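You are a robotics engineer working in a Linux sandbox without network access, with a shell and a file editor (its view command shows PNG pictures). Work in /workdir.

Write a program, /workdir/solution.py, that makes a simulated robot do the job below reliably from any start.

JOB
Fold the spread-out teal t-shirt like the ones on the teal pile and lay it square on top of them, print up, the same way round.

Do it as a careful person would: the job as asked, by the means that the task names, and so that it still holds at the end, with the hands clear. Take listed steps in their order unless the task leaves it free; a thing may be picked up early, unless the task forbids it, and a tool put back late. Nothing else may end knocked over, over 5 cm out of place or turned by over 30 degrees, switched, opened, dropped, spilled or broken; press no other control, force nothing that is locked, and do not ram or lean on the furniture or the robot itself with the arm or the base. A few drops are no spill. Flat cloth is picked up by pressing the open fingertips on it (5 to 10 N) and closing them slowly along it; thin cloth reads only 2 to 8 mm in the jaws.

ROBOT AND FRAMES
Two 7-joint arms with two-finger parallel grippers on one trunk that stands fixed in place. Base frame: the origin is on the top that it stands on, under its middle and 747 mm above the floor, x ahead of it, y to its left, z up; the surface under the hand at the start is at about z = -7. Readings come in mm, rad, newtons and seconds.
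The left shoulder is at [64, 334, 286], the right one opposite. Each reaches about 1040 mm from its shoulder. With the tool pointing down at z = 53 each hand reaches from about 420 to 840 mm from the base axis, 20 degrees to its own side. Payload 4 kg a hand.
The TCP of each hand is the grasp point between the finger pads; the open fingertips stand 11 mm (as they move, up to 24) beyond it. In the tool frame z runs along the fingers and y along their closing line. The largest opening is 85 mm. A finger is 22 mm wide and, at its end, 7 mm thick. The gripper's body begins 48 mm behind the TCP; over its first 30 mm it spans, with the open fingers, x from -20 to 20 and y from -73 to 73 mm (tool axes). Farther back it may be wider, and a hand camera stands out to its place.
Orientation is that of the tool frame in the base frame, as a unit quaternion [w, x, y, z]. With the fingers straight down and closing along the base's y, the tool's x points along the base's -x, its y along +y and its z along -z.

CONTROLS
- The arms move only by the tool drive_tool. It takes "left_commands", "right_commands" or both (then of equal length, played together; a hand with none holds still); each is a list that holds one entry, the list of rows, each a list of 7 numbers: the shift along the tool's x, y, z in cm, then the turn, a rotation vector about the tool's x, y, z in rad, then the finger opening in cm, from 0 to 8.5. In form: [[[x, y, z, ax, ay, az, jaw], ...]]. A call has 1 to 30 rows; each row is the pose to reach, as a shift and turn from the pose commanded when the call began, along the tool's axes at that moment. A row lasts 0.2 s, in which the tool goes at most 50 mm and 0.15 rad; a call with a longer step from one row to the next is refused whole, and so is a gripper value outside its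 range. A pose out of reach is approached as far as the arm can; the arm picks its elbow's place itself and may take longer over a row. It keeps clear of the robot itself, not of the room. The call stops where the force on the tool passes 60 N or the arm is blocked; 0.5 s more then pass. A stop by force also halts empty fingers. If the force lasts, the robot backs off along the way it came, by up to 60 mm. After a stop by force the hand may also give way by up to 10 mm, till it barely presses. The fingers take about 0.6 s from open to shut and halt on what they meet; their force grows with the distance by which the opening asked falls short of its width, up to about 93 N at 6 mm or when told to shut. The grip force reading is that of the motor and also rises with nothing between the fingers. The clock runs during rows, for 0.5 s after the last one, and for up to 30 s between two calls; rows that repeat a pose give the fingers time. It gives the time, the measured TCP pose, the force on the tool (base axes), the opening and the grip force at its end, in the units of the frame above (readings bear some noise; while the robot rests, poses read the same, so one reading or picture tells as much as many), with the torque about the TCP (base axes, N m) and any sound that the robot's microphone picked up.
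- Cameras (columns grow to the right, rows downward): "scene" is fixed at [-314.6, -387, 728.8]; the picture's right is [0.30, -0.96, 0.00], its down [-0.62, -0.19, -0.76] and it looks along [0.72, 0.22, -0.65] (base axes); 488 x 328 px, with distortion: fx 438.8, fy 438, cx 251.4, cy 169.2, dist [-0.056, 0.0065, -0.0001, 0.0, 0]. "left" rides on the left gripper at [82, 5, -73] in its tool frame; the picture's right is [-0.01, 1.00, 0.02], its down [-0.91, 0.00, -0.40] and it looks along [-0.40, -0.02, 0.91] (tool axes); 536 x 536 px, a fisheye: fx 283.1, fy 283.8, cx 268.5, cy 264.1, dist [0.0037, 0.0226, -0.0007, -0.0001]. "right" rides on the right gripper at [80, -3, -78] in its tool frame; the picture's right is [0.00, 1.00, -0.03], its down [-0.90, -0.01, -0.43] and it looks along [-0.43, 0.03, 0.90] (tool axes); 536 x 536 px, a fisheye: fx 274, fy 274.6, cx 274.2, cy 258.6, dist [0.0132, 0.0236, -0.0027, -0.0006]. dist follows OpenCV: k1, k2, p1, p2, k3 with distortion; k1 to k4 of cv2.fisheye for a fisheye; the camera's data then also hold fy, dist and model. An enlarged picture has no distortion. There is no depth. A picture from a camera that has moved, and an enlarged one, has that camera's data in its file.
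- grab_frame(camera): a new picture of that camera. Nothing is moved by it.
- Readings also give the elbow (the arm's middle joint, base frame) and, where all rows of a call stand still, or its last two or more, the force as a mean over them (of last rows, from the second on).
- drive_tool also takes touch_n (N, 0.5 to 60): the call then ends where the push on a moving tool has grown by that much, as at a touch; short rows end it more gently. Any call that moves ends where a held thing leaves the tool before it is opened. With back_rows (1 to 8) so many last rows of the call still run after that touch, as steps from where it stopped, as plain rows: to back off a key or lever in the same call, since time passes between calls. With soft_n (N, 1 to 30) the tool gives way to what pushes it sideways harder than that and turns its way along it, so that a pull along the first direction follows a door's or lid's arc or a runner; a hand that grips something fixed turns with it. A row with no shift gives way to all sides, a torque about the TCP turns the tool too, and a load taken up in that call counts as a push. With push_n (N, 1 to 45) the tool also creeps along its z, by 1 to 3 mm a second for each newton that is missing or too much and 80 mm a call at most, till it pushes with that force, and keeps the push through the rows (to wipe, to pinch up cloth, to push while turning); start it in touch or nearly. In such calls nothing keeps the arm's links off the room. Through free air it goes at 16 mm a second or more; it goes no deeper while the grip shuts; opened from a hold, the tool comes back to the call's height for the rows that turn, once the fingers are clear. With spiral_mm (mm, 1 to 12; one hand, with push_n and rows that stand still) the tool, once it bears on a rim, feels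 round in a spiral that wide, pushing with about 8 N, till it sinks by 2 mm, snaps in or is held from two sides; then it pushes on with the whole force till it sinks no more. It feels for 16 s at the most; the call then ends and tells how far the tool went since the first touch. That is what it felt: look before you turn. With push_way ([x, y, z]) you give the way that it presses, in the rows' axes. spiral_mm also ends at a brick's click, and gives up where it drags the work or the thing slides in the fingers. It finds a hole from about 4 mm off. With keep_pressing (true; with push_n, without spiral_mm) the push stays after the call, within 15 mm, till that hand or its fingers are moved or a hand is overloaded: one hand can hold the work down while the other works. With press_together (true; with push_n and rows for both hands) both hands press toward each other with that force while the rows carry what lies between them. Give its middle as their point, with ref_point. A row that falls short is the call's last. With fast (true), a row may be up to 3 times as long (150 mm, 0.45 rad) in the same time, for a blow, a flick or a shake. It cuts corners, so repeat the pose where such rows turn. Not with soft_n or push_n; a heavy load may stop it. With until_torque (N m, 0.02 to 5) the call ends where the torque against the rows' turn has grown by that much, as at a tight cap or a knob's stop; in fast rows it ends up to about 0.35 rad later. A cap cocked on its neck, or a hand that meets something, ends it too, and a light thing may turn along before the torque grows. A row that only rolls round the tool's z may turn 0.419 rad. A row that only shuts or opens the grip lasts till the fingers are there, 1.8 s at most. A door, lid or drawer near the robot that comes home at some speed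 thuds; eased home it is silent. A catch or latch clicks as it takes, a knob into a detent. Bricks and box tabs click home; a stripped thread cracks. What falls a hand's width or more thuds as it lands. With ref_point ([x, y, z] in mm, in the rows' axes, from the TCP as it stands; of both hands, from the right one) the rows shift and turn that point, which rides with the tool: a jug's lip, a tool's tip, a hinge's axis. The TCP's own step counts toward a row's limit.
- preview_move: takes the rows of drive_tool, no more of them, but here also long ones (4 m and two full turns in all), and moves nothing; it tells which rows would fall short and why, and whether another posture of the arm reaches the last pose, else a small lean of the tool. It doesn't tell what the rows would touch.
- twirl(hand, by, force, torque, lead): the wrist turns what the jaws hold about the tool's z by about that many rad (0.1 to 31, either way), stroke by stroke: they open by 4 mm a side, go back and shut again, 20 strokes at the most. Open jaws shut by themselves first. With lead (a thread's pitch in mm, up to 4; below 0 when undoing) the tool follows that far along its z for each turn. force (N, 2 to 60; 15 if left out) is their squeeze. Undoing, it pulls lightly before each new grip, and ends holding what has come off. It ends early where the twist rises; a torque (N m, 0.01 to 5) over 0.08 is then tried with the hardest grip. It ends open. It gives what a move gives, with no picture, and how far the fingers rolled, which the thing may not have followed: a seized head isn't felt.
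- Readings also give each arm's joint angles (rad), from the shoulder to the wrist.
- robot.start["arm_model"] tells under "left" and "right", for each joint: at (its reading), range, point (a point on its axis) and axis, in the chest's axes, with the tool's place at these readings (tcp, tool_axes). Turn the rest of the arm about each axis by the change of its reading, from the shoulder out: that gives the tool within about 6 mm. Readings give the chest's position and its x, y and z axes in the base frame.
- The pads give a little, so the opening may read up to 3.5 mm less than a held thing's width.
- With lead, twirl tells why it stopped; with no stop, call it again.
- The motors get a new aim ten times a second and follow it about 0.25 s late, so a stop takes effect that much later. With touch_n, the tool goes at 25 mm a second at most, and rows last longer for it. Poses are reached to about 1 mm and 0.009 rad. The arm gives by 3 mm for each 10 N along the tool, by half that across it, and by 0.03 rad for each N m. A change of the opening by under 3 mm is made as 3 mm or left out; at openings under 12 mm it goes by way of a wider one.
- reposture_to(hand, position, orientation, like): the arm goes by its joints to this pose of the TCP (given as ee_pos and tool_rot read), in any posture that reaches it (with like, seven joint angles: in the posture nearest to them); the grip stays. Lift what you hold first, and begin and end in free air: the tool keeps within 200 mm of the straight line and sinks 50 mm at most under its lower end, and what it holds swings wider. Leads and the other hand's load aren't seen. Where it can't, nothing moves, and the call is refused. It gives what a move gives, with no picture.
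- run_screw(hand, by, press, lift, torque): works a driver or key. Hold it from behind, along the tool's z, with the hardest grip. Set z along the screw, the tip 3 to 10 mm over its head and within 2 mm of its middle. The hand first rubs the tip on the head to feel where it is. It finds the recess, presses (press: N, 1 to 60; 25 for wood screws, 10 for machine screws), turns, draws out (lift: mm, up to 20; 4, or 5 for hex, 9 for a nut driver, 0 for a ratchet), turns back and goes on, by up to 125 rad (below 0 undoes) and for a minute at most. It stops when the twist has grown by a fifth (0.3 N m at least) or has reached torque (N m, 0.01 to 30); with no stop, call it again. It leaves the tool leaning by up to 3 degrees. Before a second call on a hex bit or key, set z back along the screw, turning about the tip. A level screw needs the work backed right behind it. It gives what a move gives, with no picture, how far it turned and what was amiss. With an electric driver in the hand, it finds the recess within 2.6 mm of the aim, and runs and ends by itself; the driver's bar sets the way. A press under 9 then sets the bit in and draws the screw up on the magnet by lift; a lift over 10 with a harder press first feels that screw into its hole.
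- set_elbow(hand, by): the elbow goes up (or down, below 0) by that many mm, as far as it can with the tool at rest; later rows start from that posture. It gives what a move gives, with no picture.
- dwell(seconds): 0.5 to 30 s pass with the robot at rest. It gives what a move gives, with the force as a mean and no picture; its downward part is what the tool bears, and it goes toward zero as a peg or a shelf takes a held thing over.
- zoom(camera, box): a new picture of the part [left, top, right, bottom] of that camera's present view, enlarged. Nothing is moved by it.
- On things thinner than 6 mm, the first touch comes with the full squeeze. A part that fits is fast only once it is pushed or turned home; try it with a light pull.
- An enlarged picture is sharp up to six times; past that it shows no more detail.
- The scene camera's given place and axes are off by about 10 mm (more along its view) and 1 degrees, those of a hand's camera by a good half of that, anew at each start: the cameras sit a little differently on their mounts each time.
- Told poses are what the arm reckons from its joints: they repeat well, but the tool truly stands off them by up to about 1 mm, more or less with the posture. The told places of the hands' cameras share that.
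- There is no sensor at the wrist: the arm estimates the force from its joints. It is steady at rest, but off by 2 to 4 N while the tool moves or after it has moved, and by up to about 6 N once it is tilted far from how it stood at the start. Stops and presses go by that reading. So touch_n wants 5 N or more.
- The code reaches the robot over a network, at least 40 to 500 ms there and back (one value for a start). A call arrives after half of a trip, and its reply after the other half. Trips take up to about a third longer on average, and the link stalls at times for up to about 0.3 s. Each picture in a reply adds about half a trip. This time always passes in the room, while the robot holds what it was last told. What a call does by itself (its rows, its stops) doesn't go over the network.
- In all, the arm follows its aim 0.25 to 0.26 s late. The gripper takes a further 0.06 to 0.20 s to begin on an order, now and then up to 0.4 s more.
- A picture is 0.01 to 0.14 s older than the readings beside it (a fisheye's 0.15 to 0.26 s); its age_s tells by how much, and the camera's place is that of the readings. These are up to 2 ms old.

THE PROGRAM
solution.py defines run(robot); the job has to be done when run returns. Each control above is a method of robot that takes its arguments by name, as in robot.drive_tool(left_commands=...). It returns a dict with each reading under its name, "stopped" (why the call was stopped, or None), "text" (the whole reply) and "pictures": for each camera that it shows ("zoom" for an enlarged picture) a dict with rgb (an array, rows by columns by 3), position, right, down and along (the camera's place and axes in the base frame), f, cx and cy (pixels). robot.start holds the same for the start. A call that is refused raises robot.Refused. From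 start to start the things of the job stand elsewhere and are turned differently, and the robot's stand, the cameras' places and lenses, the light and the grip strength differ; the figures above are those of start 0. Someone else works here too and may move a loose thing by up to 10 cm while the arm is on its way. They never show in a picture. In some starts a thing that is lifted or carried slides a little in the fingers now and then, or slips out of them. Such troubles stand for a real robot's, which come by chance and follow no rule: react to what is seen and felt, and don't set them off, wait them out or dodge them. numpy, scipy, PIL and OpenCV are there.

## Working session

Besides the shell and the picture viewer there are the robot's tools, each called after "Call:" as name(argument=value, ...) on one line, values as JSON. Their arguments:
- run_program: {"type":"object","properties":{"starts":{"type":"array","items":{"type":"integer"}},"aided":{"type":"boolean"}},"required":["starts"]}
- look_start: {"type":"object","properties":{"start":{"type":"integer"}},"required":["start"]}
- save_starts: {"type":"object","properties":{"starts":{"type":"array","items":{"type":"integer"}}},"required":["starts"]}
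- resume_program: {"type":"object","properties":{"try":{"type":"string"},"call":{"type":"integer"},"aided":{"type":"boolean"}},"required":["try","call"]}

Start 0 reads:
clock: 0.0
left_ee_pos: [374.5, -36.1, 259.6]
left_tool_rot: [0.0, 0.0, 1.0, 0.0]
left_wrist_force: [0.0, 0.0, 0.0]
left_moment: [0.0, 0.0, 0.0]
left_gripper_width: 85.2
left_grip_force: 0.0
left_joint angles: [0.728, 0.463, -0.202, 1.424, 0.094, 1.265, 2.203]
left_elbow: [203.0, 209.9, 663.0]
right_ee_pos: [444.6, -510.3, 267.5]
right_tool_rot: [-0.001, -0.001, 1.0, 0.0]
right_wrist_force: [0.0, 0.0, 0.0]
right_moment: [0.0, 0.0, 0.0]
right_gripper_width: 85.2
right_grip_force: 0.0
right_joint angles: [0.075, 0.358, 0.717, 1.628, -0.244, 1.248, -2.449]
right_elbow: [210.9, -326.0, 677.7]
chest position: [0.0, 0.0, 285.9]
chest axes: [[1.0, -0.0003, 0.0], [0.0003, 1.0, 0.0], [0.0, 0.0, 1.0]]
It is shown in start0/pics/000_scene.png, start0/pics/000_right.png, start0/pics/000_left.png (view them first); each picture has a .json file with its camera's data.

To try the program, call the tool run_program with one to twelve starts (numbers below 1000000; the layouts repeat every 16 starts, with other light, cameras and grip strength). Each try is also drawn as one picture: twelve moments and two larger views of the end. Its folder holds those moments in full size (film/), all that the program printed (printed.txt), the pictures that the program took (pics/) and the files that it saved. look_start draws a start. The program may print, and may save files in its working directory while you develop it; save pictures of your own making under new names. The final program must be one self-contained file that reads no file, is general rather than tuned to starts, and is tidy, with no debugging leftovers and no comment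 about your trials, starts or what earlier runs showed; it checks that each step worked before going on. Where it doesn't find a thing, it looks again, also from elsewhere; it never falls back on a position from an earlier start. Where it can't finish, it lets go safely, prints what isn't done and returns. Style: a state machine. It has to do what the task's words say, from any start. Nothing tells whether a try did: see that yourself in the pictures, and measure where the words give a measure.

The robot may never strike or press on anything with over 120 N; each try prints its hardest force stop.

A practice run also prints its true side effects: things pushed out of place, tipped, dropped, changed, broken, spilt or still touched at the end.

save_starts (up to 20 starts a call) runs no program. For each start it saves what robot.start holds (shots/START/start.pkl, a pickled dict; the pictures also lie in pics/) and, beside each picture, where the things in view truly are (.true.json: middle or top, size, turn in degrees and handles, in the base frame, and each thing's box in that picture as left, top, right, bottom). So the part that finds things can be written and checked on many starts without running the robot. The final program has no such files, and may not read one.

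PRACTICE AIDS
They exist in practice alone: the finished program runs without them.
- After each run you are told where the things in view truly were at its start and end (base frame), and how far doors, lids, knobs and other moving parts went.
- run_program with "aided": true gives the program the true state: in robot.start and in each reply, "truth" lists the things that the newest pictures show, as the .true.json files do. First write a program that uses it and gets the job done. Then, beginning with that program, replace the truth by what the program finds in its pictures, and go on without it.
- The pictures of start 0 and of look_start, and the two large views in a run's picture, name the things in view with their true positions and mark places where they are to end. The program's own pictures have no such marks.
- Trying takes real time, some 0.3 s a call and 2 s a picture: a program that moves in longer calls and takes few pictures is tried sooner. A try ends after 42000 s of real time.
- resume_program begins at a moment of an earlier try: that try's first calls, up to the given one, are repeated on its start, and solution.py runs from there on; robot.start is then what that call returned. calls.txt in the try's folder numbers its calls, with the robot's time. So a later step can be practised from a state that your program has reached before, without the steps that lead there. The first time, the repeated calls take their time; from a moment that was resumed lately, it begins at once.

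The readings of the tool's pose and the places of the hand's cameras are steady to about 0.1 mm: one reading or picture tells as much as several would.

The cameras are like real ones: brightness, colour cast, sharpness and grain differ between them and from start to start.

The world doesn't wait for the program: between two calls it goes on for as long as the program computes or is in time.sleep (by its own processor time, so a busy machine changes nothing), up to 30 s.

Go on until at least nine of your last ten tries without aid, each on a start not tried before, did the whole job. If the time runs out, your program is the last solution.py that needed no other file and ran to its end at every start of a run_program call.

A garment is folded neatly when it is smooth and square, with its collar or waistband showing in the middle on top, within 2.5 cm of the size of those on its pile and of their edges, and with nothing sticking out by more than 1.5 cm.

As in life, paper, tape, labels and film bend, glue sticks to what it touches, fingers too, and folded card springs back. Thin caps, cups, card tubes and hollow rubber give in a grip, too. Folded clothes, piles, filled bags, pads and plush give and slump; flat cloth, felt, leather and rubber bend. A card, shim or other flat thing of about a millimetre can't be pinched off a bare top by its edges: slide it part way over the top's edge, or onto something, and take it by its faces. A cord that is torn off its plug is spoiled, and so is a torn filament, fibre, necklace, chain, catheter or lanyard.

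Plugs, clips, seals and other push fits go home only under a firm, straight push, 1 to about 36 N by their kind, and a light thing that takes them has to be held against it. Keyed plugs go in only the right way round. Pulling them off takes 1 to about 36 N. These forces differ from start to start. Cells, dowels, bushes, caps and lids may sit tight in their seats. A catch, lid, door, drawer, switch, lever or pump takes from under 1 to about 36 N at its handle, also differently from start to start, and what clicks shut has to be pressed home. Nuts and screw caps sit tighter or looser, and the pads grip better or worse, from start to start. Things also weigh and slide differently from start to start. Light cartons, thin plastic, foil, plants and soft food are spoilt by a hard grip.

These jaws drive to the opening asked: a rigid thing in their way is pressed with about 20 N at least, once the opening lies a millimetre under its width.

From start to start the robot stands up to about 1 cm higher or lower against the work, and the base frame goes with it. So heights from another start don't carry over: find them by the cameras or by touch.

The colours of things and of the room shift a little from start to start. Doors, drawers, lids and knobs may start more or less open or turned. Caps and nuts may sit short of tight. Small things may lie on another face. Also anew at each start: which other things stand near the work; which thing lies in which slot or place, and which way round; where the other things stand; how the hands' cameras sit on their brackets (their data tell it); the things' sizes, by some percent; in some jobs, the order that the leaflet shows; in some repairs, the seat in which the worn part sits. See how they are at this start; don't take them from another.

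```bash
cd /workdir; ls -laR . | head -50; cat start0/pics/*.json; nproc; python3 -c "import cv2,scipy,sys;print(cv2.__version__,scipy.__version__,sys.version)"
```

```text
.:
total 16
drwxr-xr-x  4 agent agent 4096 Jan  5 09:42 .
drwxr-xr-x 22 root  root  4096 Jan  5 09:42 ..
drwxr-xr-x  2 agent agent 4096 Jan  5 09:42 pics
drwxr-xr-x  3 agent agent 4096 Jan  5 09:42 start0

./pics:
total 8
drwxr-xr-x 2 agent agent 4096 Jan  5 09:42 .
drwxr-xr-x 4 agent agent 4096 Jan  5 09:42 ..

./start0:
total 12
drwxr-xr-x 3 agent agent 4096 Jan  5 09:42 .
drwxr-xr-x 4 agent agent 4096 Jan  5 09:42 ..
drwxr-xr-x 2 agent agent 4096 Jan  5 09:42 pics

./start0/pics:
total 828
drwxr-xr-x 2 agent agent   4096 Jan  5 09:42 .
drwxr-xr-x 3 agent agent   4096 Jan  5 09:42 ..
-rw-r--r-- 1 agent agent    274 Jan  1  1970 000_left.json
-rw-r--r-- 1 agent agent 315504 Jan  1  1970 000_left.png
-rw-r--r-- 1 agent agent    271 Jan  1  1970 000_right.json
-rw-r--r-- 1 agent agent 320117 Jan  1  1970 000_right.png
-rw-r--r-- 1 agent agent    271 Jan  1  1970 000_scene.json
-rw-r--r-- 1 agent agent 182580 Jan  1  1970 000_scene.png
{"position": [292.5, -30.3, 333.1], "right": [0.0092, 0.9998, -0.0196], "down": [0.9152, -0.0005, 0.4032], "along": [0.4031, -0.0216, -0.9149], "f": 283.1, "cx": 268.5, "cy": 264.1, "fy": 283.8, "dist": [0.0037, 0.0226, -0.0007, -0.0001], "model": "fisheye", "age_s": 0.237}{"position": [364.8, -513.9, 345.1], "right": [-0.0037, 0.9996, 0.029], "down": [0.9028, -0.0092, 0.4299], "along": [0.43, 0.0277, -0.9024], "f": 274.0, "cx": 274.2, "cy": 258.6, "fy": 274.6, "dist": [0.0132, 0.0236, -0.0027, -0.0006], "model": "fisheye", "age_s": 0.235}{"position": [-314.6, -387.0, 728.8], "right": [0.2958, -0.9552, 0.0], "down": [-0.6237, -0.1932, -0.7574], "along": [0.7235, 0.2241,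 -0.653], "f": 438.8, "cx": 251.4, "cy": 169.2, "fy": 438.0, "dist": [-0.056, 0.0065, -0.0001, 0.0, 0], "model": "radial", "age_s": 0.088}2
4.12.0 1.16.1 3.13.15 (main, Aug  5 2026, 12:25:43) [GCC 15.3.0]
```

View /workdir/start0/pics/000_scene.png

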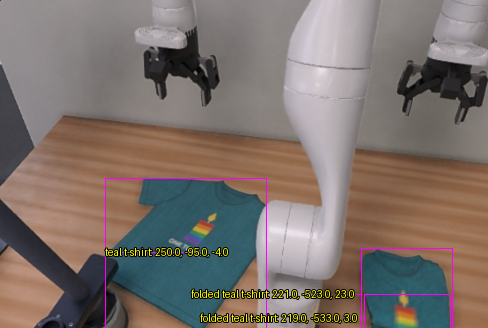

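View /workdir/start0/pics/000_right.png

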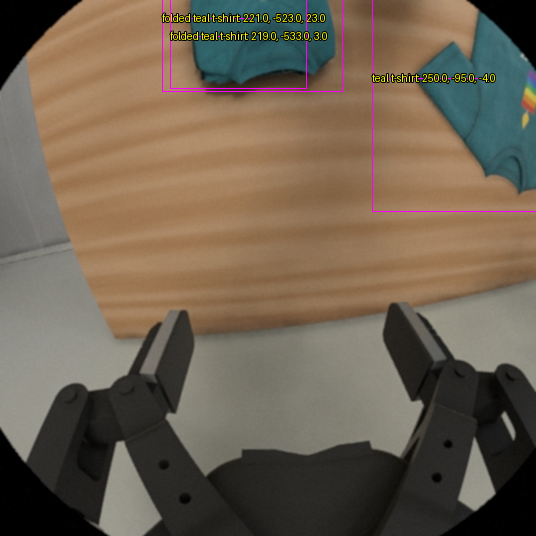

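View /workdir/start0/pics/000_left.png

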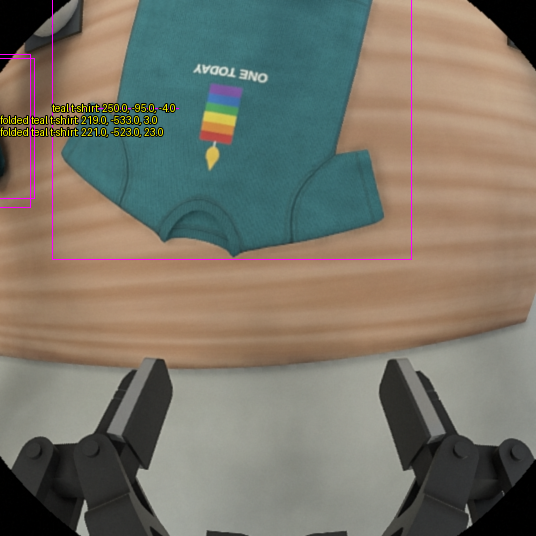

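Call:
save_starts(starts=[0,1,2,3,4,5,6,7,8,9,10,11,12,13,14,15])

```text
shots/0: start.pkl, pics/000_scene.true.json, pics/000_right.true.json, pics/000_left.true.json
shots/1: start.pkl, pics/000_scene.true.json, pics/000_right.true.json, pics/000_left.true.json
shots/2: start.pkl, pics/000_scene.true.json, pics/000_right.true.json, pics/000_left.true.json
shots/3: start.pkl, pics/000_scene.true.json, pics/000_right.true.json, pics/000_left.true.json
shots/4: start.pkl, pics/000_scene.true.json, pics/000_right.true.json, pics/000_left.true.json
shots/5: start.pkl, pics/000_scene.true.json, pics/000_right.true.json, pics/000_left.true.json
shots/6: start.pkl, pics/000_scene.true.json, pics/000_right.true.json, pics/000_left.true.json
shots/7: start.pkl, pics/000_scene.true.json, pics/000_right.true.json, pics/000_left.true.json
shots/8: start.pkl, pics/000_scene.true.json, pics/000_right.true.json, pics/000_left.true.json
shots/9: start.pkl, pics/000_scene.true.json, pics/000_right.true.json, pics/000_left.true.json
shots/10: start.pkl, pics/000_scene.true.json, pics/000_right.true.json, pics/000_left.true.json
shots/11: start.pkl, pics/000_scene.true.json, pics/000_right.true.json, pics/000_left.true.json
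shots/12: start.pkl, pics/000_scene.true.json, pics/000_right.true.json, pics/000_left.true.json
shots/13: start.pkl, pics/000_scene.true.json, pics/000_right.true.json, pics/000_left.true.json
shots/14: start.pkl, pics/000_scene.true.json, pics/000_right.true.json, pics/000_left.true.json
shots/15: start.pkl, pics/000_scene.true.json, pics/000_right.true.json, pics/000_left.true.json
```

Call:
look_start(start=1)

```text
clock: 0.0
left_ee_pos: [537.9, -73.1, 301.2]
left_tool_rot: [0.0, 0.002, 1.0, 0.0]
left_wrist_force: [0.0, 0.0, 0.0]
left_moment: [0.0, 0.0, 0.0]
left_gripper_width: 85.1
left_grip_force: 0.1
left_joint angles: [0.707, 0.841, 0.03, 0.588, -0.023, 1.714, 2.454]
left_elbow: [302.0, 130.1, 566.0]
right_ee_pos: [468.1, -589.4, 267.1]
right_tool_rot: [-0.001, 0.0, 1.0, 0.0]
right_wrist_force: [0.0, 0.0, 0.0]
right_moment: [0.0, 0.0, 0.0]
right_gripper_width: 85.1
right_grip_force: 0.1
right_joint angles: [-0.288, 0.463, 0.44, 1.421, -0.197, 1.304, -2.402]
right_elbow: [240.0, -389.9, 660.8]
chest position: [0.2, 0.3, 285.8]
chest axes: [[1.0, -0.0004, 0.0], [0.0004, 1.0, 0.0], [0.0, 0.0, 1.0]]
pictures: runs/002_start1/pics/000_scene.png, runs/002_start1/pics/000_right.png, runs/002_start1/pics/000_left.png
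```

```bash
cd /workdir; cat shots/0/pics/000_scene.true.json; echo; python3 -c "
import pickle,json
d=pickle.load(open('shots/0/start.pkl','rb'))
for k,v in d.items():
    if k=='pictures':
        for c,p in v.items(): print(c,{a:(b if a!='rgb' else b.shape) for a,b in p.items()})
    else: print(k,v)
for s in range(16):
    seen={}
    for c in ['scene','left','right']:
        t=json.load(open(f'shots/{s}/pics/000_{c}.true.json'))
        if isinstance(t,dict): t=t.get('things',t)
        for o in t:
            o=dict(o);o.pop('box',None);seen[json.dumps(o)]=1
    d=pickle.load(open(f'shots/{s}/start.pkl','rb'))
    print(s,d['left_ee_pos'],d['right_ee_pos'],d['pictures']['scene']['position'])
    for k in seen: print('   ',k)
"
python3 -c "
from PIL import Image
W=Image.new('RGB',(488*4,328*4))
for s in range(16):
    W.paste(Image.open(f'shots/{s}/pics/000_scene.png'),(488*(s%4),328*(s//4)))
W.save('pics/scenes.png')
"
```

```text
{"time_s": 0.0, "things": [{"name": "teal t-shirt", "centre": [250.0, -95.0, -4.0], "corners": [[383.0, 89.0, -4.0], [103.0, 78.0, -5.0], [42.0, -184.0, -2.0], [288.0, -318.0, -4.0]], "top_z": 2.0, "own_corners": [[103.0, 78.0, -5.0], [42.0, -184.0, -2.0], [288.0, -318.0, -4.0], [383.0, 89.0, -4.0]], "lies_open": 1.0, "neck": [407.0, -131.0, -5.0], "box": [105, 178, 266, 332]}, {"name": "folded teal t-shirt", "centre": [221.0, -523.0, 23.0], "size": [163.0, 178.0, 20.0], "yaw": -83.0, "tilt": 0, "foot_top_z": [13.0, 33.0], "box": [361, 248, 452, 335]}, {"name": "folded teal t-shirt", "centre": [219.0, -533.0, 3.0], "size": [163.0, 178.0, 20.0], "yaw": -85.0, "tilt": 0, "foot_top_z": [-9.0, 15.0], "box": [364, 294, 450, 341]}]}
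stopped None
text clock: 0.0
left_ee_pos: [374.5, -36.1, 259.6]
left_tool_rot: [0.0, 0.0, 1.0, 0.0]
left_wrist_force: [0.0, 0.0, 0.0]
left_moment: [0.0, 0.0, 0.0]
left_gripper_width: 85.2
left_grip_force: 0.0
left_joint angles: [0.728, 0.463, -0.202, 1.424, 0.094, 1.265, 2.203]
left_elbow: [203.0, 209.9, 663.0]
right_ee_pos: [444.6, -510.3, 267.5]
right_tool_rot: [-0.001, -0.001, 1.0, 0.0]
right_wrist_force: [0.0, 0.0, 0.0]
right_moment: [0.0, 0.0, 0.0]
right_gripper_width: 85.2
right_grip_force: 0.0
right_joint angles: [0.075, 0.358, 0.717, 1.628, -0.244, 1.248, -2.449]
right_elbow: [210.9, -326.0, 677.7]
chest position: [0.0, 0.0, 285.9]
chest axes: [[1.0, -0.0003, 0.0], [0.0003, 1.0, 0.0], [0.0, 0.0, 1.0]]
clock 0.0
left_ee_pos [374.5, -36.1, 259.6]
left_tool_rot [0.0, 0.0, 1.0, 0.0]
left_wrist_force [0.0, 0.0, 0.0]
left_moment [0.0, 0.0, 0.0]
left_gripper_width 85.2
left_grip_force 0.0
left_joint angles [0.728, 0.463, -0.202, 1.424, 0.094, 1.265, 2.203]
left_elbow [203.0, 209.9, 663.0]
right_ee_pos [444.6, -510.3, 267.5]
right_tool_rot [-0.001, -0.001, 1.0, 0.0]
right_wrist_force [0.0, 0.0, 0.0]
right_moment [0.0, 0.0, 0.0]
right_gripper_width 85.2
right_grip_force 0.0
right_joint angles [0.075, 0.358, 0.717, 1.628, -0.244, 1.248, -2.449]
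right_elbow [210.9, -326.0, 677.7]
chest position [0.0, 0.0, 285.9]
chest axes [[1.0, -0.0003, 0.0], [0.0003, 1.0, 0.0], [0.0, 0.0, 1.0]]
scene {'position': array([-314.6, -387. ,  728.8]), 'right': array([ 0.2958, -0.9552,  0.    ]), 'down': array([-0.6237, -0.1932, -0.7574]), 'along': array([ 0.7235,  0.2241, -0.653 ]), 'f': 438.8, 'cx': 251.4, 'cy': 169.2, 'fy': 438.0, 'dist': array([-0.056 ,  0.0065, -0.0001,  0.    ,  0.    ]), 'model': 'radial', 'age_s': 0.088, 'rgb': (328, 488, 3)}
right {'position': array([ 364.8, -513.9,  345.1]), 'right': array([-0.0037,  0.9996,  0.029 ]), 'down': array([ 0.9028, -0.0092,  0.4299]), 'along': array([ 0.43  ,  0.0277, -0.9024]), 'f': 274.0, 'cx': 274.2, 'cy': 258.6, 'fy': 274.6, 'dist': array([ 0.0132,  0.0236, -0.0027, -0.0006]), 'model': 'fisheye', 'age_s': 0.235, 'rgb': (536, 536, 3)}
left {'position': array([292.5, -30.3, 333.1]), 'right': array([ 0.0092,  0.9998, -0.0196]), 'down': array([ 9.152e-01, -5.000e-04,  4.032e-01]), 'along': array([ 0.4031, -0.0216, -0.9149]), 'f': 283.1, 'cx': 268.5, 'cy': 264.1, 'fy': 283.8, 'dist': array([ 0.0037,  0.0226, -0.0007, -0.0001]), 'model': 'fisheye', 'age_s': 0.237, 'rgb': (536, 536, 3)}
arm_model {'left': {'at': [0.7285, 0.46181, -0.20281, 1.42401, 0.09495, 1.26536, 2.20261], 'range': [[-3.05433, 3.05433], [-2.19911, 2.19911], [-3.05433, 3.05433], [0.03491, 2.53073], [-3.05433, 3.05433], [-2.04204, 2.04204], [-3.05433, 3.05433]], 'point': [[60.0, 330.0, -128.3], [63.6, 334.0, 0.0], [137.8, 276.4, 188.4], [202.7, 210.1, 377.3], [315.1, 45.8, 315.2], [374.6, -35.9, 283.3], [374.6, -35.9, 115.9]], 'axis': [[0.0, 0.0, -1.0], [0.6658, 0.7462, 0.0], [0.3325, -0.2967, 0.8952], [0.7867, 0.6108, -0.0897], [0.5633, -0.7696, -0.3008], [0.8071, 0.5905, 0.0006], [0.0005, 0.0004, -1.0]], 'slides':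 [False, False, False, False, False, False, False], 'tcp': [374.6, -35.9, -26.2], 'tool_axes': [[-1.0, 0.0001, -0.0005], [0.0001, 1.0, 0.0004], [0.0005, 0.0004, -1.0]]}, 'right': {'at': [0.0747, 0.35814, 0.71803, 1.62892, -0.24452, 1.24826, -2.44922], 'range': [[-3.05433, 3.05433], [-2.19911, 2.19911], [-3.05433, 3.05433], [0.03491, 2.53073], [-3.05433, 3.05433], [-2.04204, 2.04204], [-3.05433, 3.05433]], 'point': [[60.0, -330.0, -128.3], [60.4, -335.4, 0.0], [134.4, -336.2, 197.1], [211.5, -325.6, 392.6], [367.4, -446.4, 324.9], [444.9, -510.2, 291.2], [444.8, -510.1, 123.7]], 'axis': [[0.0, 0.0, 1.0], [-0.0747, 0.9972, 0.0], [-0.3495, -0.0262, -0.9366], [0.5582, 0.7971, -0.2306], [-0.7309, 0.6038, 0.318], [0.6366, 0.7712, -0.001], [0.0015, 0.0001, 1.0]], 'slides': [False, False, False, False, False, False, False], 'tcp': [444.6, -510.1, -18.3], 'tool_axes': [[-1.0, -0.0023, 0.0015], [-0.0023, 1.0, -0.0001], [-0.0015, -0.0001, -1.0]]}}
0 [374.5, -36.1, 259.6] [444.6, -510.3, 267.5] [-314.6 -387.   728.8]
    {"name": "teal t-shirt", "centre": [250.0, -95.0, -4.0], "corners": [[383.0, 89.0, -4.0], [103.0, 78.0, -5.0], [42.0, -184.0, -2.0], [288.0, -318.0, -4.0]], "top_z": 2.0, "own_corners": [[103.0, 78.0, -5.0], [42.0, -184.0, -2.0], [288.0, -318.0, -4.0], [383.0, 89.0, -4.0]], "lies_open": 1.0, "neck": [407.0, -131.0, -5.0]}
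    {"name": "folded teal t-shirt", "centre": [221.0, -523.0, 23.0], "size": [163.0, 178.0, 20.0], "yaw": -83.0, "tilt": 0, "foot_top_z": [13.0, 33.0]}
    {"name": "folded teal t-shirt", "centre": [219.0, -533.0, 3.0], "size": [163.0, 178.0, 20.0], "yaw": -85.0, "tilt": 0, "foot_top_z": [-9.0, 15.0]}
1 [537.9, -73.1, 301.2] [468.1, -589.4, 267.1] [ 843.6 -752.4  678.4]
    {"name": "teal t-shirt", "centre": [274.0, -96.0, -5.0], "corners": [[495.0, -148.0, -5.0], [157.0, 98.0, -5.0], [58.0, -164.0, -6.0], [276.0, -322.0, -3.0]], "top_z": 1.0, "own_corners": [[58.0, -164.0, -6.0], [276.0, -322.0, -3.0], [495.0, -148.0, -5.0], [157.0, 98.0, -5.0]], "lies_open": 1.0, "neck": [369.0, 34.0, -6.0]}
    {"name": "folded teal t-shirt", "centre": [384.0, -491.0, 22.0], "size": [163.0, 178.0, 20.0], "yaw": -58.0, "tilt": 0, "foot_top_z": [12.0, 32.0]}
    {"name": "pigment bottle", "centre": [497.0, -756.0, 44.0], "size": [68.0, 68.0, 104.0], "yaw": -65.0, "tilt": 0, "foot_top_z": [-8.0, 96.0]}
    {"name": "folded teal t-shirt", "centre": [386.0, -501.0, 2.0], "size": [163.0, 178.0, 20.0], "yaw": -61.0, "tilt": 0, "foot_top_z": [-9.0, 14.0]}
2 [375.8, -10.8, 263.6] [440.6, -614.7, 260.6] [-829.2 -731.2 1248.3]
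    {"name": "teal t-shirt", "centre": [253.0, -138.0, 2.0], "corners": [[379.0, 50.0, 2.0], [100.0, 29.0, 2.0], [48.0, -235.0, 4.0], [298.0, -360.0, 2.0]], "top_z": 9.0, "own_corners": [[100.0, 29.0, 2.0], [48.0, -235.0, 4.0], [298.0, -360.0, 2.0], [379.0, 50.0, 2.0]], "lies_open": 1.0, "neck": [411.0, -170.0, 1.0]}
    {"name": "folded teal t-shirt", "centre": [204.0, -535.0, 30.0], "size": [163.0, 178.0, 20.0], "yaw": -84.0, "tilt": 0, "foot_top_z": [20.0, 40.0]}
    {"name": "folded teal t-shirt", "centre": [202.0, -545.0, 9.0], "size": [163.0, 178.0, 20.0], "yaw": -86.0, "tilt": 0, "foot_top_z": [-2.0, 21.0]}
    {"name": "large beaker", "centre": [286.0, 265.0, 48.0], "size": [85.0, 76.0, 98.0], "yaw": -61.0, "tilt": 0, "foot_top_z": [0.0, 97.0]}
3 [456.0, 62.3, 262.5] [515.0, -367.0, 251.7] [ 146.1 -849.2  561.2]
    {"name": "teal t-shirt", "centre": [274.0, -64.0, -4.0], "corners": [[404.0, -249.0, -4.0], [316.0, 159.0, -4.0], [68.0, 30.0, -5.0], [125.0, -233.0, -2.0]], "top_z": 3.0, "own_corners": [[68.0, 30.0, -5.0], [125.0, -233.0, -2.0], [404.0, -249.0, -4.0], [316.0, 159.0, -4.0]], "lies_open": 1.0, "neck": [431.0, -30.0, -5.0]}
    {"name": "kitchen roll", "centre": [569.0, -601.0, 108.0], "size": [112.0, 112.0, 230.0], "yaw": -107.0, "tilt": 0, "foot_top_z": [-7.0, 223.0]}
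    {"name": "folded teal t-shirt", "centre": [264.0, -435.0, 23.0], "size": [163.0, 178.0, 20.0], "yaw": -79.0, "tilt": 0, "foot_top_z": [13.0, 33.0]}
    {"name": "folded teal t-shirt", "centre": [263.0, -445.0, 3.0], "size": [163.0, 178.0, 20.0], "yaw": -81.0, "tilt": 0, "foot_top_z": [-8.0, 15.0]}
4 [542.4, -42.1, 319.5] [431.5, -632.1, 246.2] [   -8.2 -1010.3   590.3]
    {"name": "teal t-shirt", "centre": [238.0, -142.0, 1.0], "corners": [[400.0, 17.0, 1.0], [123.0, 52.0, 0.0], [18.0, -196.0, 3.0], [238.0, -369.0, 1.0]], "top_z": 7.0, "own_corners": [[123.0, 52.0, 0.0], [18.0, -196.0, 3.0], [238.0, -369.0, 1.0], [400.0, 17.0, 1.0]], "lies_open": 1.0, "neck": [387.0, -205.0, 0.0]}
    {"name": "large beaker", "centre": [371.0, -687.0, 47.0], "size": [85.0, 76.0, 98.0], "yaw": 26.0, "tilt": 0, "foot_top_z": [-2.0, 96.0]}
    {"name": "folded teal t-shirt", "centre": [110.0, -519.0, 28.0], "size": [163.0, 178.0, 20.0], "yaw": -98.0, "tilt": 0, "foot_top_z": [18.0, 38.0]}
    {"name": "folded teal t-shirt", "centre": [105.0, -527.0, 8.0], "size": [163.0, 178.0, 20.0], "yaw": -101.0, "tilt": 0, "foot_top_z": [-3.0, 20.0]}
5 [537.2, -83.5, 319.1] [373.4, -441.8, 323.3] [ 765.9 -547.9  677.6]
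    {"name": "teal t-shirt", "centre": [245.0, -82.0, 2.0], "corners": [[466.0, -130.0, 3.0], [124.0, 110.0, 3.0], [30.0, -153.0, 1.0], [251.0, -308.0, 4.0]], "top_z": 9.0, "own_corners": [[30.0, -153.0, 1.0], [251.0, -308.0, 4.0], [466.0, -130.0, 3.0], [124.0, 110.0, 3.0]], "lies_open": 1.0, "neck": [337.0, 50.0, 1.0]}
    {"name": "folded teal t-shirt", "centre": [417.0, -434.0, 30.0], "size": [163.0, 178.0, 20.0], "yaw": -49.0, "tilt": 0, "foot_top_z": [20.0, 40.0]}
    {"name": "folded teal t-shirt", "centre": [420.0, -443.0, 9.0], "size": [163.0, 178.0, 20.0], "yaw": -51.0, "tilt": 0, "foot_top_z": [-2.0, 21.0]}
    {"name": "spray bottle", "centre": [696.0, -287.0, 134.0], "size": [111.0, 58.0, 270.0], "yaw": 105.0, "tilt": 0, "foot_top_z": [-1.0, 269.0]}
    {"name": "kitchen roll", "centre": [758.0, -464.0, 114.0], "size": [112.0, 112.0, 230.0], "yaw": 115.0, "tilt": 0, "foot_top_z": [-1.0, 229.0]}
6 [543.4, -10.8, 317.8] [476.0, -582.3, 251.3] [-349.3 -466.3  700.6]
    {"name": "teal t-shirt", "centre": [274.0, -159.0, 0.0], "corners": [[421.0, -331.0, 1.0], [295.0, 67.0, 1.0], [60.0, -85.0, 0.0], [141.0, -342.0, 2.0]], "top_z": 7.0, "own_corners": [[60.0, -85.0, 0.0], [141.0, -342.0, 2.0], [421.0, -331.0, 1.0], [295.0, 67.0, 1.0]], "lies_open": 1.0, "neck": [428.0, -110.0, 0.0]}
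    {"name": "spray bottle", "centre": [591.0, -521.0, 133.0], "size": [111.0, 58.0, 270.0], "yaw": -153.0, "tilt": 0, "foot_top_z": [-2.0, 268.0]}
    {"name": "large beaker", "centre": [518.0, -667.0, 47.0], "size": [85.0, 76.0, 98.0], "yaw": 110.0, "tilt": 0, "foot_top_z": [-2.0, 95.0]}
    {"name": "folded teal t-shirt", "centre": [225.0, -512.0, 28.0], "size": [163.0, 178.0, 20.0], "yaw": -83.0, "tilt": 0, "foot_top_z": [18.0, 38.0]}
    {"name": "folded teal t-shirt", "centre": [223.0, -522.0, 8.0], "size": [163.0, 178.0, 20.0], "yaw": -86.0, "tilt": 0, "foot_top_z": [-4.0, 20.0]}
7 [374.8, -33.4, 336.0] [415.8, -555.0, 266.8] [-692.9 -653.4  767.7]
    {"name": "teal t-shirt", "centre": [282.0, -148.0, -3.0], "corners": [[399.0, 46.0, -2.0], [122.0, 12.0, -3.0], [82.0, -255.0, -1.0], [338.0, -368.0, -2.0]], "top_z": 4.0, "own_corners": [[122.0, 12.0, -3.0], [82.0, -255.0, -1.0], [338.0, -368.0, -2.0], [399.0, 46.0, -2.0]], "lies_open": 1.0, "neck": [441.0, -172.0, -3.0]}
    {"name": "folded teal t-shirt", "centre": [203.0, -534.0, 25.0], "size": [163.0, 178.0, 20.0], "yaw": -84.0, "tilt": 0, "foot_top_z": [15.0, 35.0]}
    {"name": "folded teal t-shirt", "centre": [201.0, -543.0, 5.0], "size": [163.0, 178.0, 20.0], "yaw": -87.0, "tilt": 0, "foot_top_z": [-7.0, 17.0]}
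    {"name": "large beaker", "centre": [148.0, -831.0, 44.0], "size": [85.0, 76.0, 98.0], "yaw": 11.0, "tilt": 0, "foot_top_z": [-5.0, 93.0]}
8 [374.5, -36.5, 261.9] [416.0, -497.6, 323.0] [374.3 357.3 670.5]
    {"name": "teal t-shirt", "centre": [273.0, -147.0, 2.0], "corners": [[440.0, -300.0, 3.0], [265.0, 80.0, 3.0], [51.0, -101.0, 2.0], [164.0, -345.0, 4.0]], "top_z": 9.0, "own_corners": [[51.0, -101.0, 2.0], [164.0, -345.0, 4.0], [440.0, -300.0, 3.0], [265.0, 80.0, 3.0]], "lies_open": 1.0, "neck": [419.0, -80.0, 1.0]}
    {"name": "folded teal t-shirt", "centre": [276.0, -506.0, 30.0], "size": [163.0, 178.0, 20.0], "yaw": -75.0, "tilt": 0, "foot_top_z": [20.0, 40.0]}
    {"name": "spray bottle", "centre": [531.0, -727.0, 135.0], "size": [111.0, 58.0, 270.0], "yaw": -129.0, "tilt": 0, "foot_top_z": [0.0, 269.0]}
    {"name": "folded teal t-shirt", "centre": [275.0, -515.0, 10.0], "size": [163.0, 178.0, 20.0], "yaw": -78.0, "tilt": 0, "foot_top_z": [-2.0, 21.0]}
9 [375.0, -25.1, 270.6] [467.9, -589.2, 242.9] [-662.  -434.5  876.6]
    {"name": "teal t-shirt", "centre": [230.0, -115.0, -6.0], "corners": [[443.0, -191.0, -5.0], [135.0, 91.0, -5.0], [8.0, -158.0, -6.0], [206.0, -340.0, -4.0]], "top_z": 1.0, "own_corners": [[8.0, -158.0, -6.0], [206.0, -340.0, -4.0], [443.0, -191.0, -5.0], [135.0, 91.0, -5.0]], "lies_open": 1.0, "neck": [339.0, 4.0, -6.0]}
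    {"name": "folded teal t-shirt", "centre": [335.0, -471.0, 22.0], "size": [163.0, 178.0, 20.0], "yaw": -54.0, "tilt": 0, "foot_top_z": [12.0, 32.0]}
    {"name": "folded teal t-shirt", "centre": [337.0, -480.0, 2.0], "size": [163.0, 178.0, 20.0], "yaw": -57.0, "tilt": 0, "foot_top_z": [-10.0, 14.0]}
    {"name": "kitchen roll", "centre": [652.0, -316.0, 107.0], "size": [112.0, 112.0, 230.0], "yaw": 41.0, "tilt": 0, "foot_top_z": [-8.0, 222.0]}
10 [446.3, 485.0, 272.4] [370.6, 62.1, 245.5] [  9.6 709.9 754.2]
    {"name": "teal t-shirt", "centre": [294.0, 199.0, -3.0], "corners": [[435.0, 376.0, -2.0], [156.0, 378.0, -3.0], [83.0, 119.0, -1.0], [322.0, -26.0, -2.0]], "top_z": 4.0, "own_corners": [[156.0, 378.0, -3.0], [83.0, 119.0, -1.0], [322.0, -26.0, -2.0], [435.0, 376.0, -2.0]], "lies_open": 1.0, "neck": [449.0, 155.0, -3.0]}
    {"name": "folded teal t-shirt", "centre": [100.0, -168.0, 25.0], "size": [163.0, 178.0, 20.0], "yaw": -102.0, "tilt": 0, "foot_top_z": [15.0, 35.0]}
    {"name": "folded teal t-shirt", "centre": [95.0, -176.0, 5.0], "size": [163.0, 178.0, 20.0], "yaw": -105.0, "tilt": 0, "foot_top_z": [-7.0, 17.0]}
11 [442.4, 125.5, 273.2] [463.1, -283.6, 268.3] [ -12.  -511.3  789.2]
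    {"name": "teal t-shirt", "centre": [279.0, -6.0, 2.0], "corners": [[334.0, 214.0, 3.0], [79.0, 100.0, 2.0], [120.0, -166.0, 4.0], [398.0, -199.0, 3.0]], "top_z": 9.0, "own_corners": [[79.0, 100.0, 2.0], [120.0, -166.0, 4.0], [398.0, -199.0, 3.0], [334.0, 214.0, 3.0]], "lies_open": 1.0, "neck": [439.0, 19.0, 2.0]}
    {"name": "folded teal t-shirt", "centre": [266.0, -409.0, 30.0], "size": [163.0, 178.0, 20.0], "yaw": -75.0, "tilt": 0, "foot_top_z": [20.0, 40.0]}
    {"name": "folded teal t-shirt", "centre": [266.0, -418.0, 10.0], "size": [163.0, 178.0, 20.0], "yaw": -77.0, "tilt": 0, "foot_top_z": [-2.0, 22.0]}
    {"name": "spray bottle", "centre": [567.0, -590.0, 135.0], "size": [111.0, 58.0, 270.0], "yaw": 94.0, "tilt": 0, "foot_top_z": [0.0, 270.0]}
12 [543.4, -11.8, 301.7] [422.0, -622.8, 282.6] [ 896.2 -713.5  678.6]
    {"name": "teal t-shirt", "centre": [276.0, -145.0, -4.0], "corners": [[499.0, -187.0, -3.0], [149.0, 42.0, -3.0], [64.0, -224.0, -4.0], [289.0, -371.0, -2.0]], "top_z": 3.0, "own_corners": [[64.0, -224.0, -4.0], [289.0, -371.0, -2.0], [499.0, -187.0, -3.0], [149.0, 42.0, -3.0]], "lies_open": 1.0, "neck": [364.0, -11.0, -4.0]}
    {"name": "folded teal t-shirt", "centre": [414.0, -492.0, 24.0], "size": [163.0, 178.0, 20.0], "yaw": -55.0, "tilt": 0, "foot_top_z": [14.0, 34.0]}
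    {"name": "folded teal t-shirt", "centre": [417.0, -501.0, 4.0], "size": [163.0, 178.0, 20.0], "yaw": -57.0, "tilt": 0, "foot_top_z": [-8.0, 16.0]}
    {"name": "spray bottle", "centre": [728.0, -321.0, 129.0], "size": [111.0, 58.0, 270.0], "yaw": 85.0, "tilt": 0, "foot_top_z": [-6.0, 264.0]}
13 [543.1, 24.1, 302.1] [467.3, -418.2, 264.2] [ 158.4 -794.8  706.2]
    {"name": "teal t-shirt", "centre": [296.0, -75.0, -5.0], "corners": [[423.0, -263.0, -4.0], [341.0, 147.0, -4.0], [91.0, 21.0, -5.0], [144.0, -243.0, -3.0]], "top_z": 2.0, "own_corners": [[91.0, 21.0, -5.0], [144.0, -243.0, -3.0], [423.0, -263.0, -4.0], [341.0, 147.0, -4.0]], "lies_open": 1.0, "neck": [454.0, -44.0, -5.0]}
    {"name": "spray bottle", "centre": [606.0, -508.0, 128.0], "size": [111.0, 58.0, 270.0], "yaw": 168.0, "tilt": 0, "foot_top_z": [-7.0, 263.0]}
    {"name": "folded teal t-shirt", "centre": [241.0, -472.0, 23.0], "size": [163.0, 178.0, 20.0], "yaw": -84.0, "tilt": 0, "foot_top_z": [13.0, 33.0]}
    {"name": "folded teal t-shirt", "centre": [239.0, -481.0, 3.0], "size": [163.0, 178.0, 20.0], "yaw": -87.0, "tilt": 0, "foot_top_z": [-9.0, 15.0]}
14 [375.6, -12.1, 276.9] [446.2, -581.4, 255.8] [ 811.3 -676.8  701.1]
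    {"name": "teal t-shirt", "centre": [225.0, -115.0, -6.0], "corners": [[441.0, -181.0, -6.0], [120.0, 86.0, -6.0], [5.0, -169.0, -7.0], [212.0, -341.0, -4.0]], "top_z": 0.0, "own_corners": [[5.0, -169.0, -7.0], [212.0, -341.0, -4.0], [441.0, -181.0, -6.0], [120.0, 86.0, -6.0]], "lies_open": 1.0, "neck": [327.0, 9.0, -7.0]}
    {"name": "folded teal t-shirt", "centre": [390.0, -467.0, 21.0], "size": [163.0, 178.0, 20.0], "yaw": -56.0, "tilt": 0, "foot_top_z": [11.0, 31.0]}
    {"name": "folded teal t-shirt", "centre": [393.0, -476.0, 1.0], "size": [163.0, 178.0, 20.0], "yaw": -59.0, "tilt": 0, "foot_top_z": [-10.0, 13.0]}
15 [452.7, -79.6, 338.6] [414.0, -480.6, 292.6] [ 135.4 -801.3  730.6]
    {"name": "teal t-shirt", "centre": [246.0, -94.0, -1.0], "corners": [[368.0, 97.0, -1.0], [90.0, 70.0, -2.0], [44.0, -195.0, 1.0], [297.0, -315.0, -1.0]], "top_z": 5.0, "own_corners": [[90.0, 70.0, -2.0], [44.0, -195.0, 1.0], [297.0, -315.0, -1.0], [368.0, 97.0, -1.0]], "lies_open": 1.0, "neck": [405.0, -121.0, -2.0]}
    {"name": "folded teal t-shirt", "centre": [249.0, -488.0, 26.0], "size": [163.0, 178.0, 20.0], "yaw": -78.0, "tilt": 0, "foot_top_z": [16.0, 36.0]}
    {"name": "folded teal t-shirt", "centre": [247.0, -498.0, 6.0], "size": [163.0, 178.0, 20.0], "yaw": -81.0, "tilt": 0, "foot_top_z": [-6.0, 18.0]}
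```

View /workdir/pics/scenes.png

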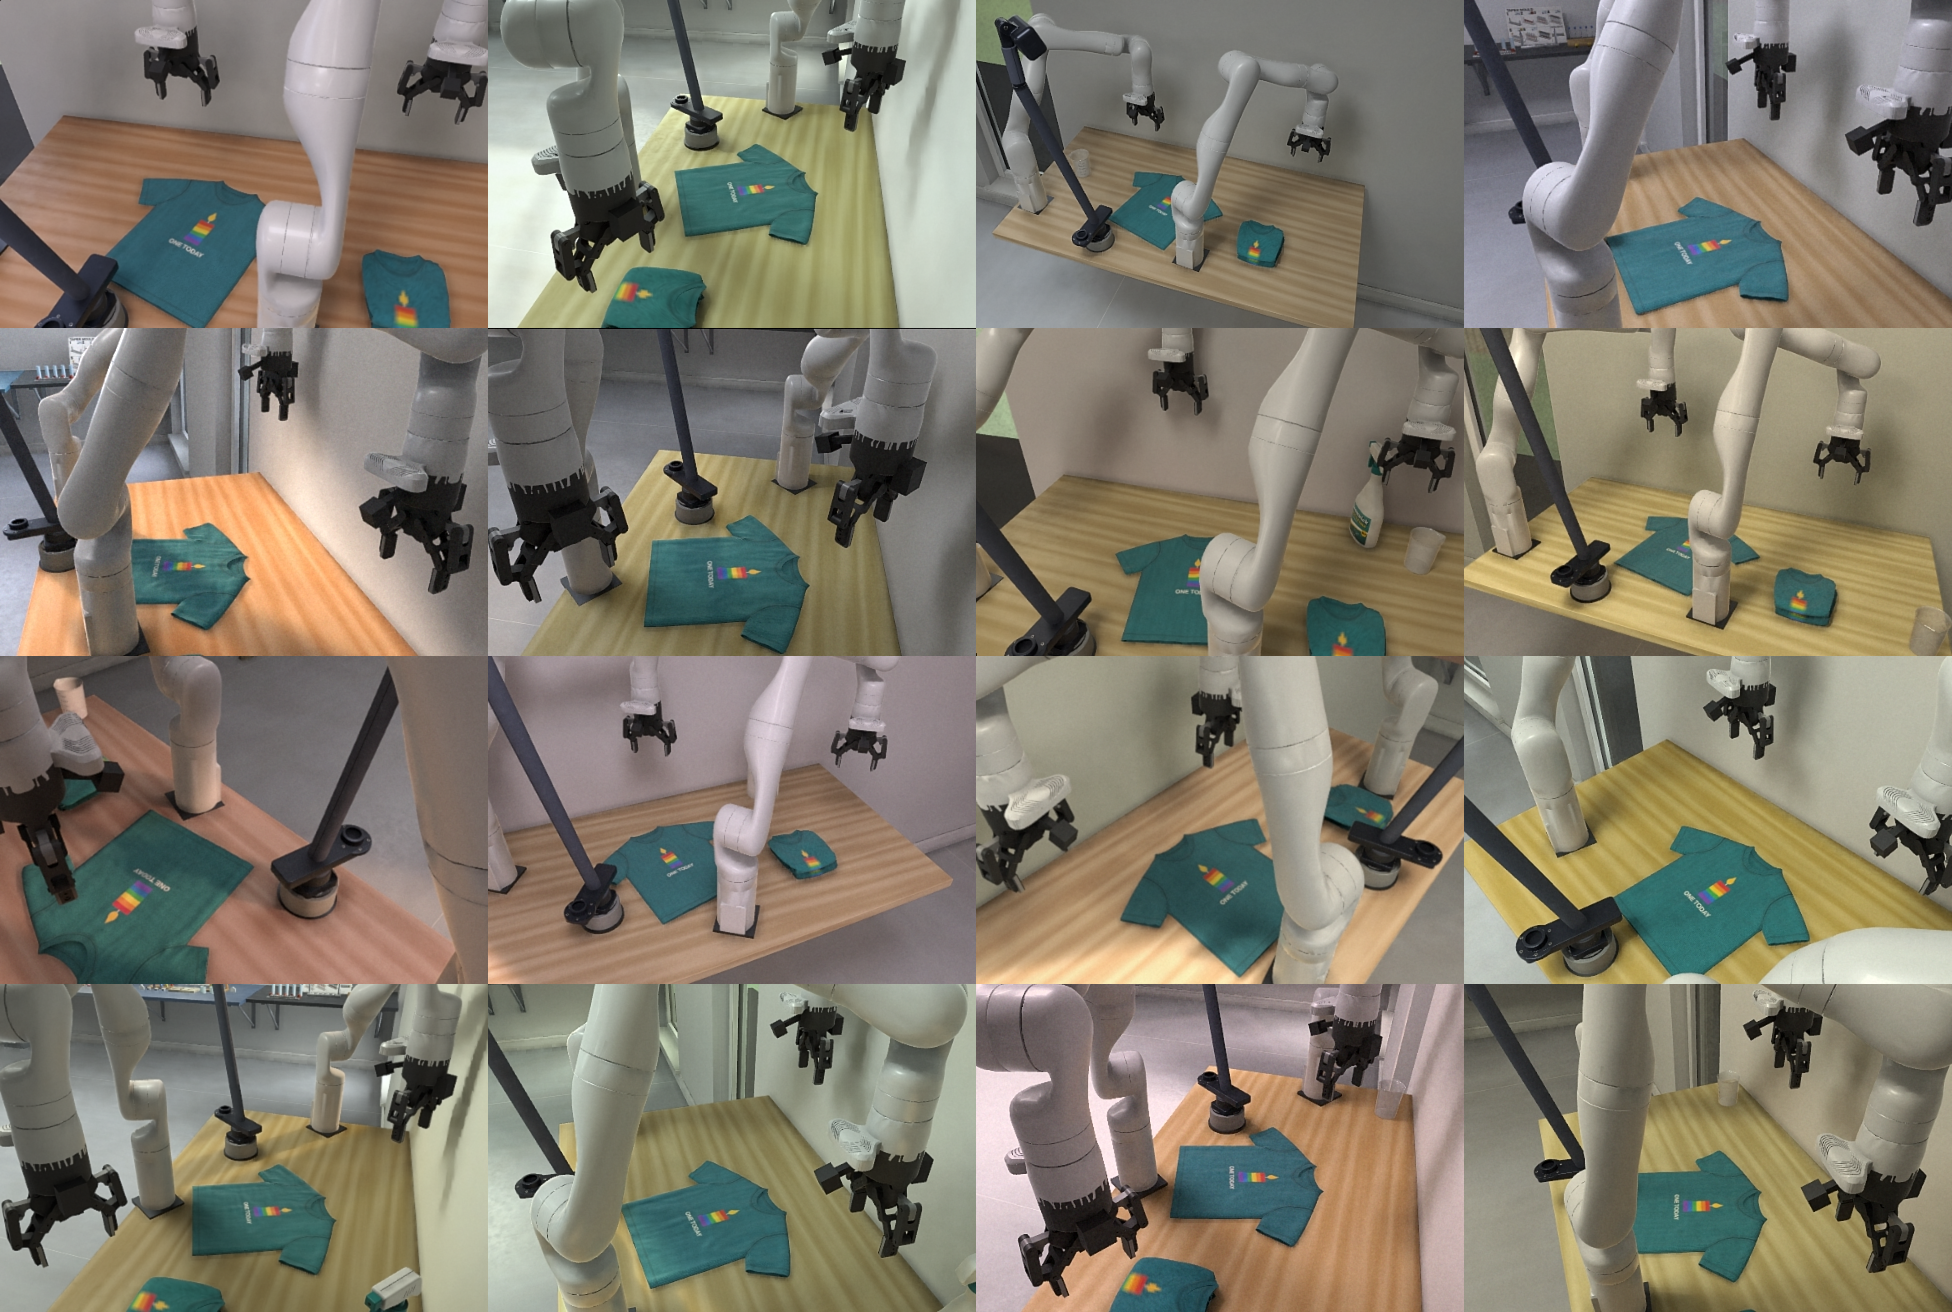

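```bash
cd /workdir; mkdir -p dev; cat > dev/cam.py <<'E'
import numpy as np, cv2
def project(pic,P):
    P=np.asarray(P,float); d=P-np.asarray(pic['position'])
    x=d@np.asarray(pic['right']); y=d@np.asarray(pic['down']); z=d@np.asarray(pic['along'])
    k=pic.get('dist'); m=pic.get('model')
    if m=='fisheye':
        r=np.hypot(x,y)+1e-9; th=np.arctan2(r,z)
        td=th*(1+k[0]*th**2+k[1]*th**4+k[2]*th**6+k[3]*th**8)
        a=x/r*td; b=y/r*td; ok=th<1.12
    else:
        zz=np.maximum(z,1e-6); a=x/zz; b=y/zz; r2=a*a+b*b; ok=(z>0)&(r2<1.5)
        if k is not None and m:
            s=1+k[0]*r2+k[1]*r2**2+k[4]*r2**3
            a,b=a*s+2*k[2]*a*b+k[3]*(r2+2*a*a), b*s+k[2]*(r2+2*b*b)+2*k[3]*a*b
    return pic['f']*a+pic['cx'], pic.get('fy',pic['f'])*b+pic['cy'], ok
def top(pic,z,x0=-150,x1=850,y0=-900,y1=500,res=2):
    X,Y=np.meshgrid(np.arange(x1,x0,-res),np.arange(y1,y0,-res),indexing='ij')
    u,v,ok=project(pic,np.dstack([X,Y,np.full(X.shape,z)]))
    u[~ok]=-10
    return cv2.remap(pic['rgb'],u.astype('f'),v.astype('f'),cv2.INTER_LINEAR)
def load(path):
    import json
    from PIL import Image
    p=json.load(open(path[:-4]+'.json')); p['rgb']=np.array(Image.open(path).convert('RGB')); return p
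E
python3 -c "
import sys;sys.path.insert(0,'dev')
from cam import *
import pickle
from PIL import Image
rows=[]
for s in range(16):
    d=pickle.load(open(f'shots/{s}/start.pkl','rb'))
    a=top(d['pictures']['left'],-4,res=3);b=top(d['pictures']['right'],-4,res=3)
    ym=(d['left_ee_pos'][1]+d['right_ee_pos'][1])/2-40
    c=int((500-ym)/3)
    a[:,c:]=b[:,c:]
    for p in [(0,0),(60,330),(60,-330)]: cv2.circle(a,(int((500-p[1])/3),int((850-p[0])/3)),15,(255,0,0),1)
    for x in range(0,850,200): cv2.line(a,(0,int((850-x)/3)),(10,int((850-x)/3)),(255,255,255))
    cv2.putText(a,str(s),(5,20),0,0.7,(255,255,0),2)
    rows.append(a)
Image.fromarray(np.vstack([np.hstack(rows[i:i+4]) for i in range(0,16,4)])).save('pics/tops.png')
"
```

```text
(no output)
```

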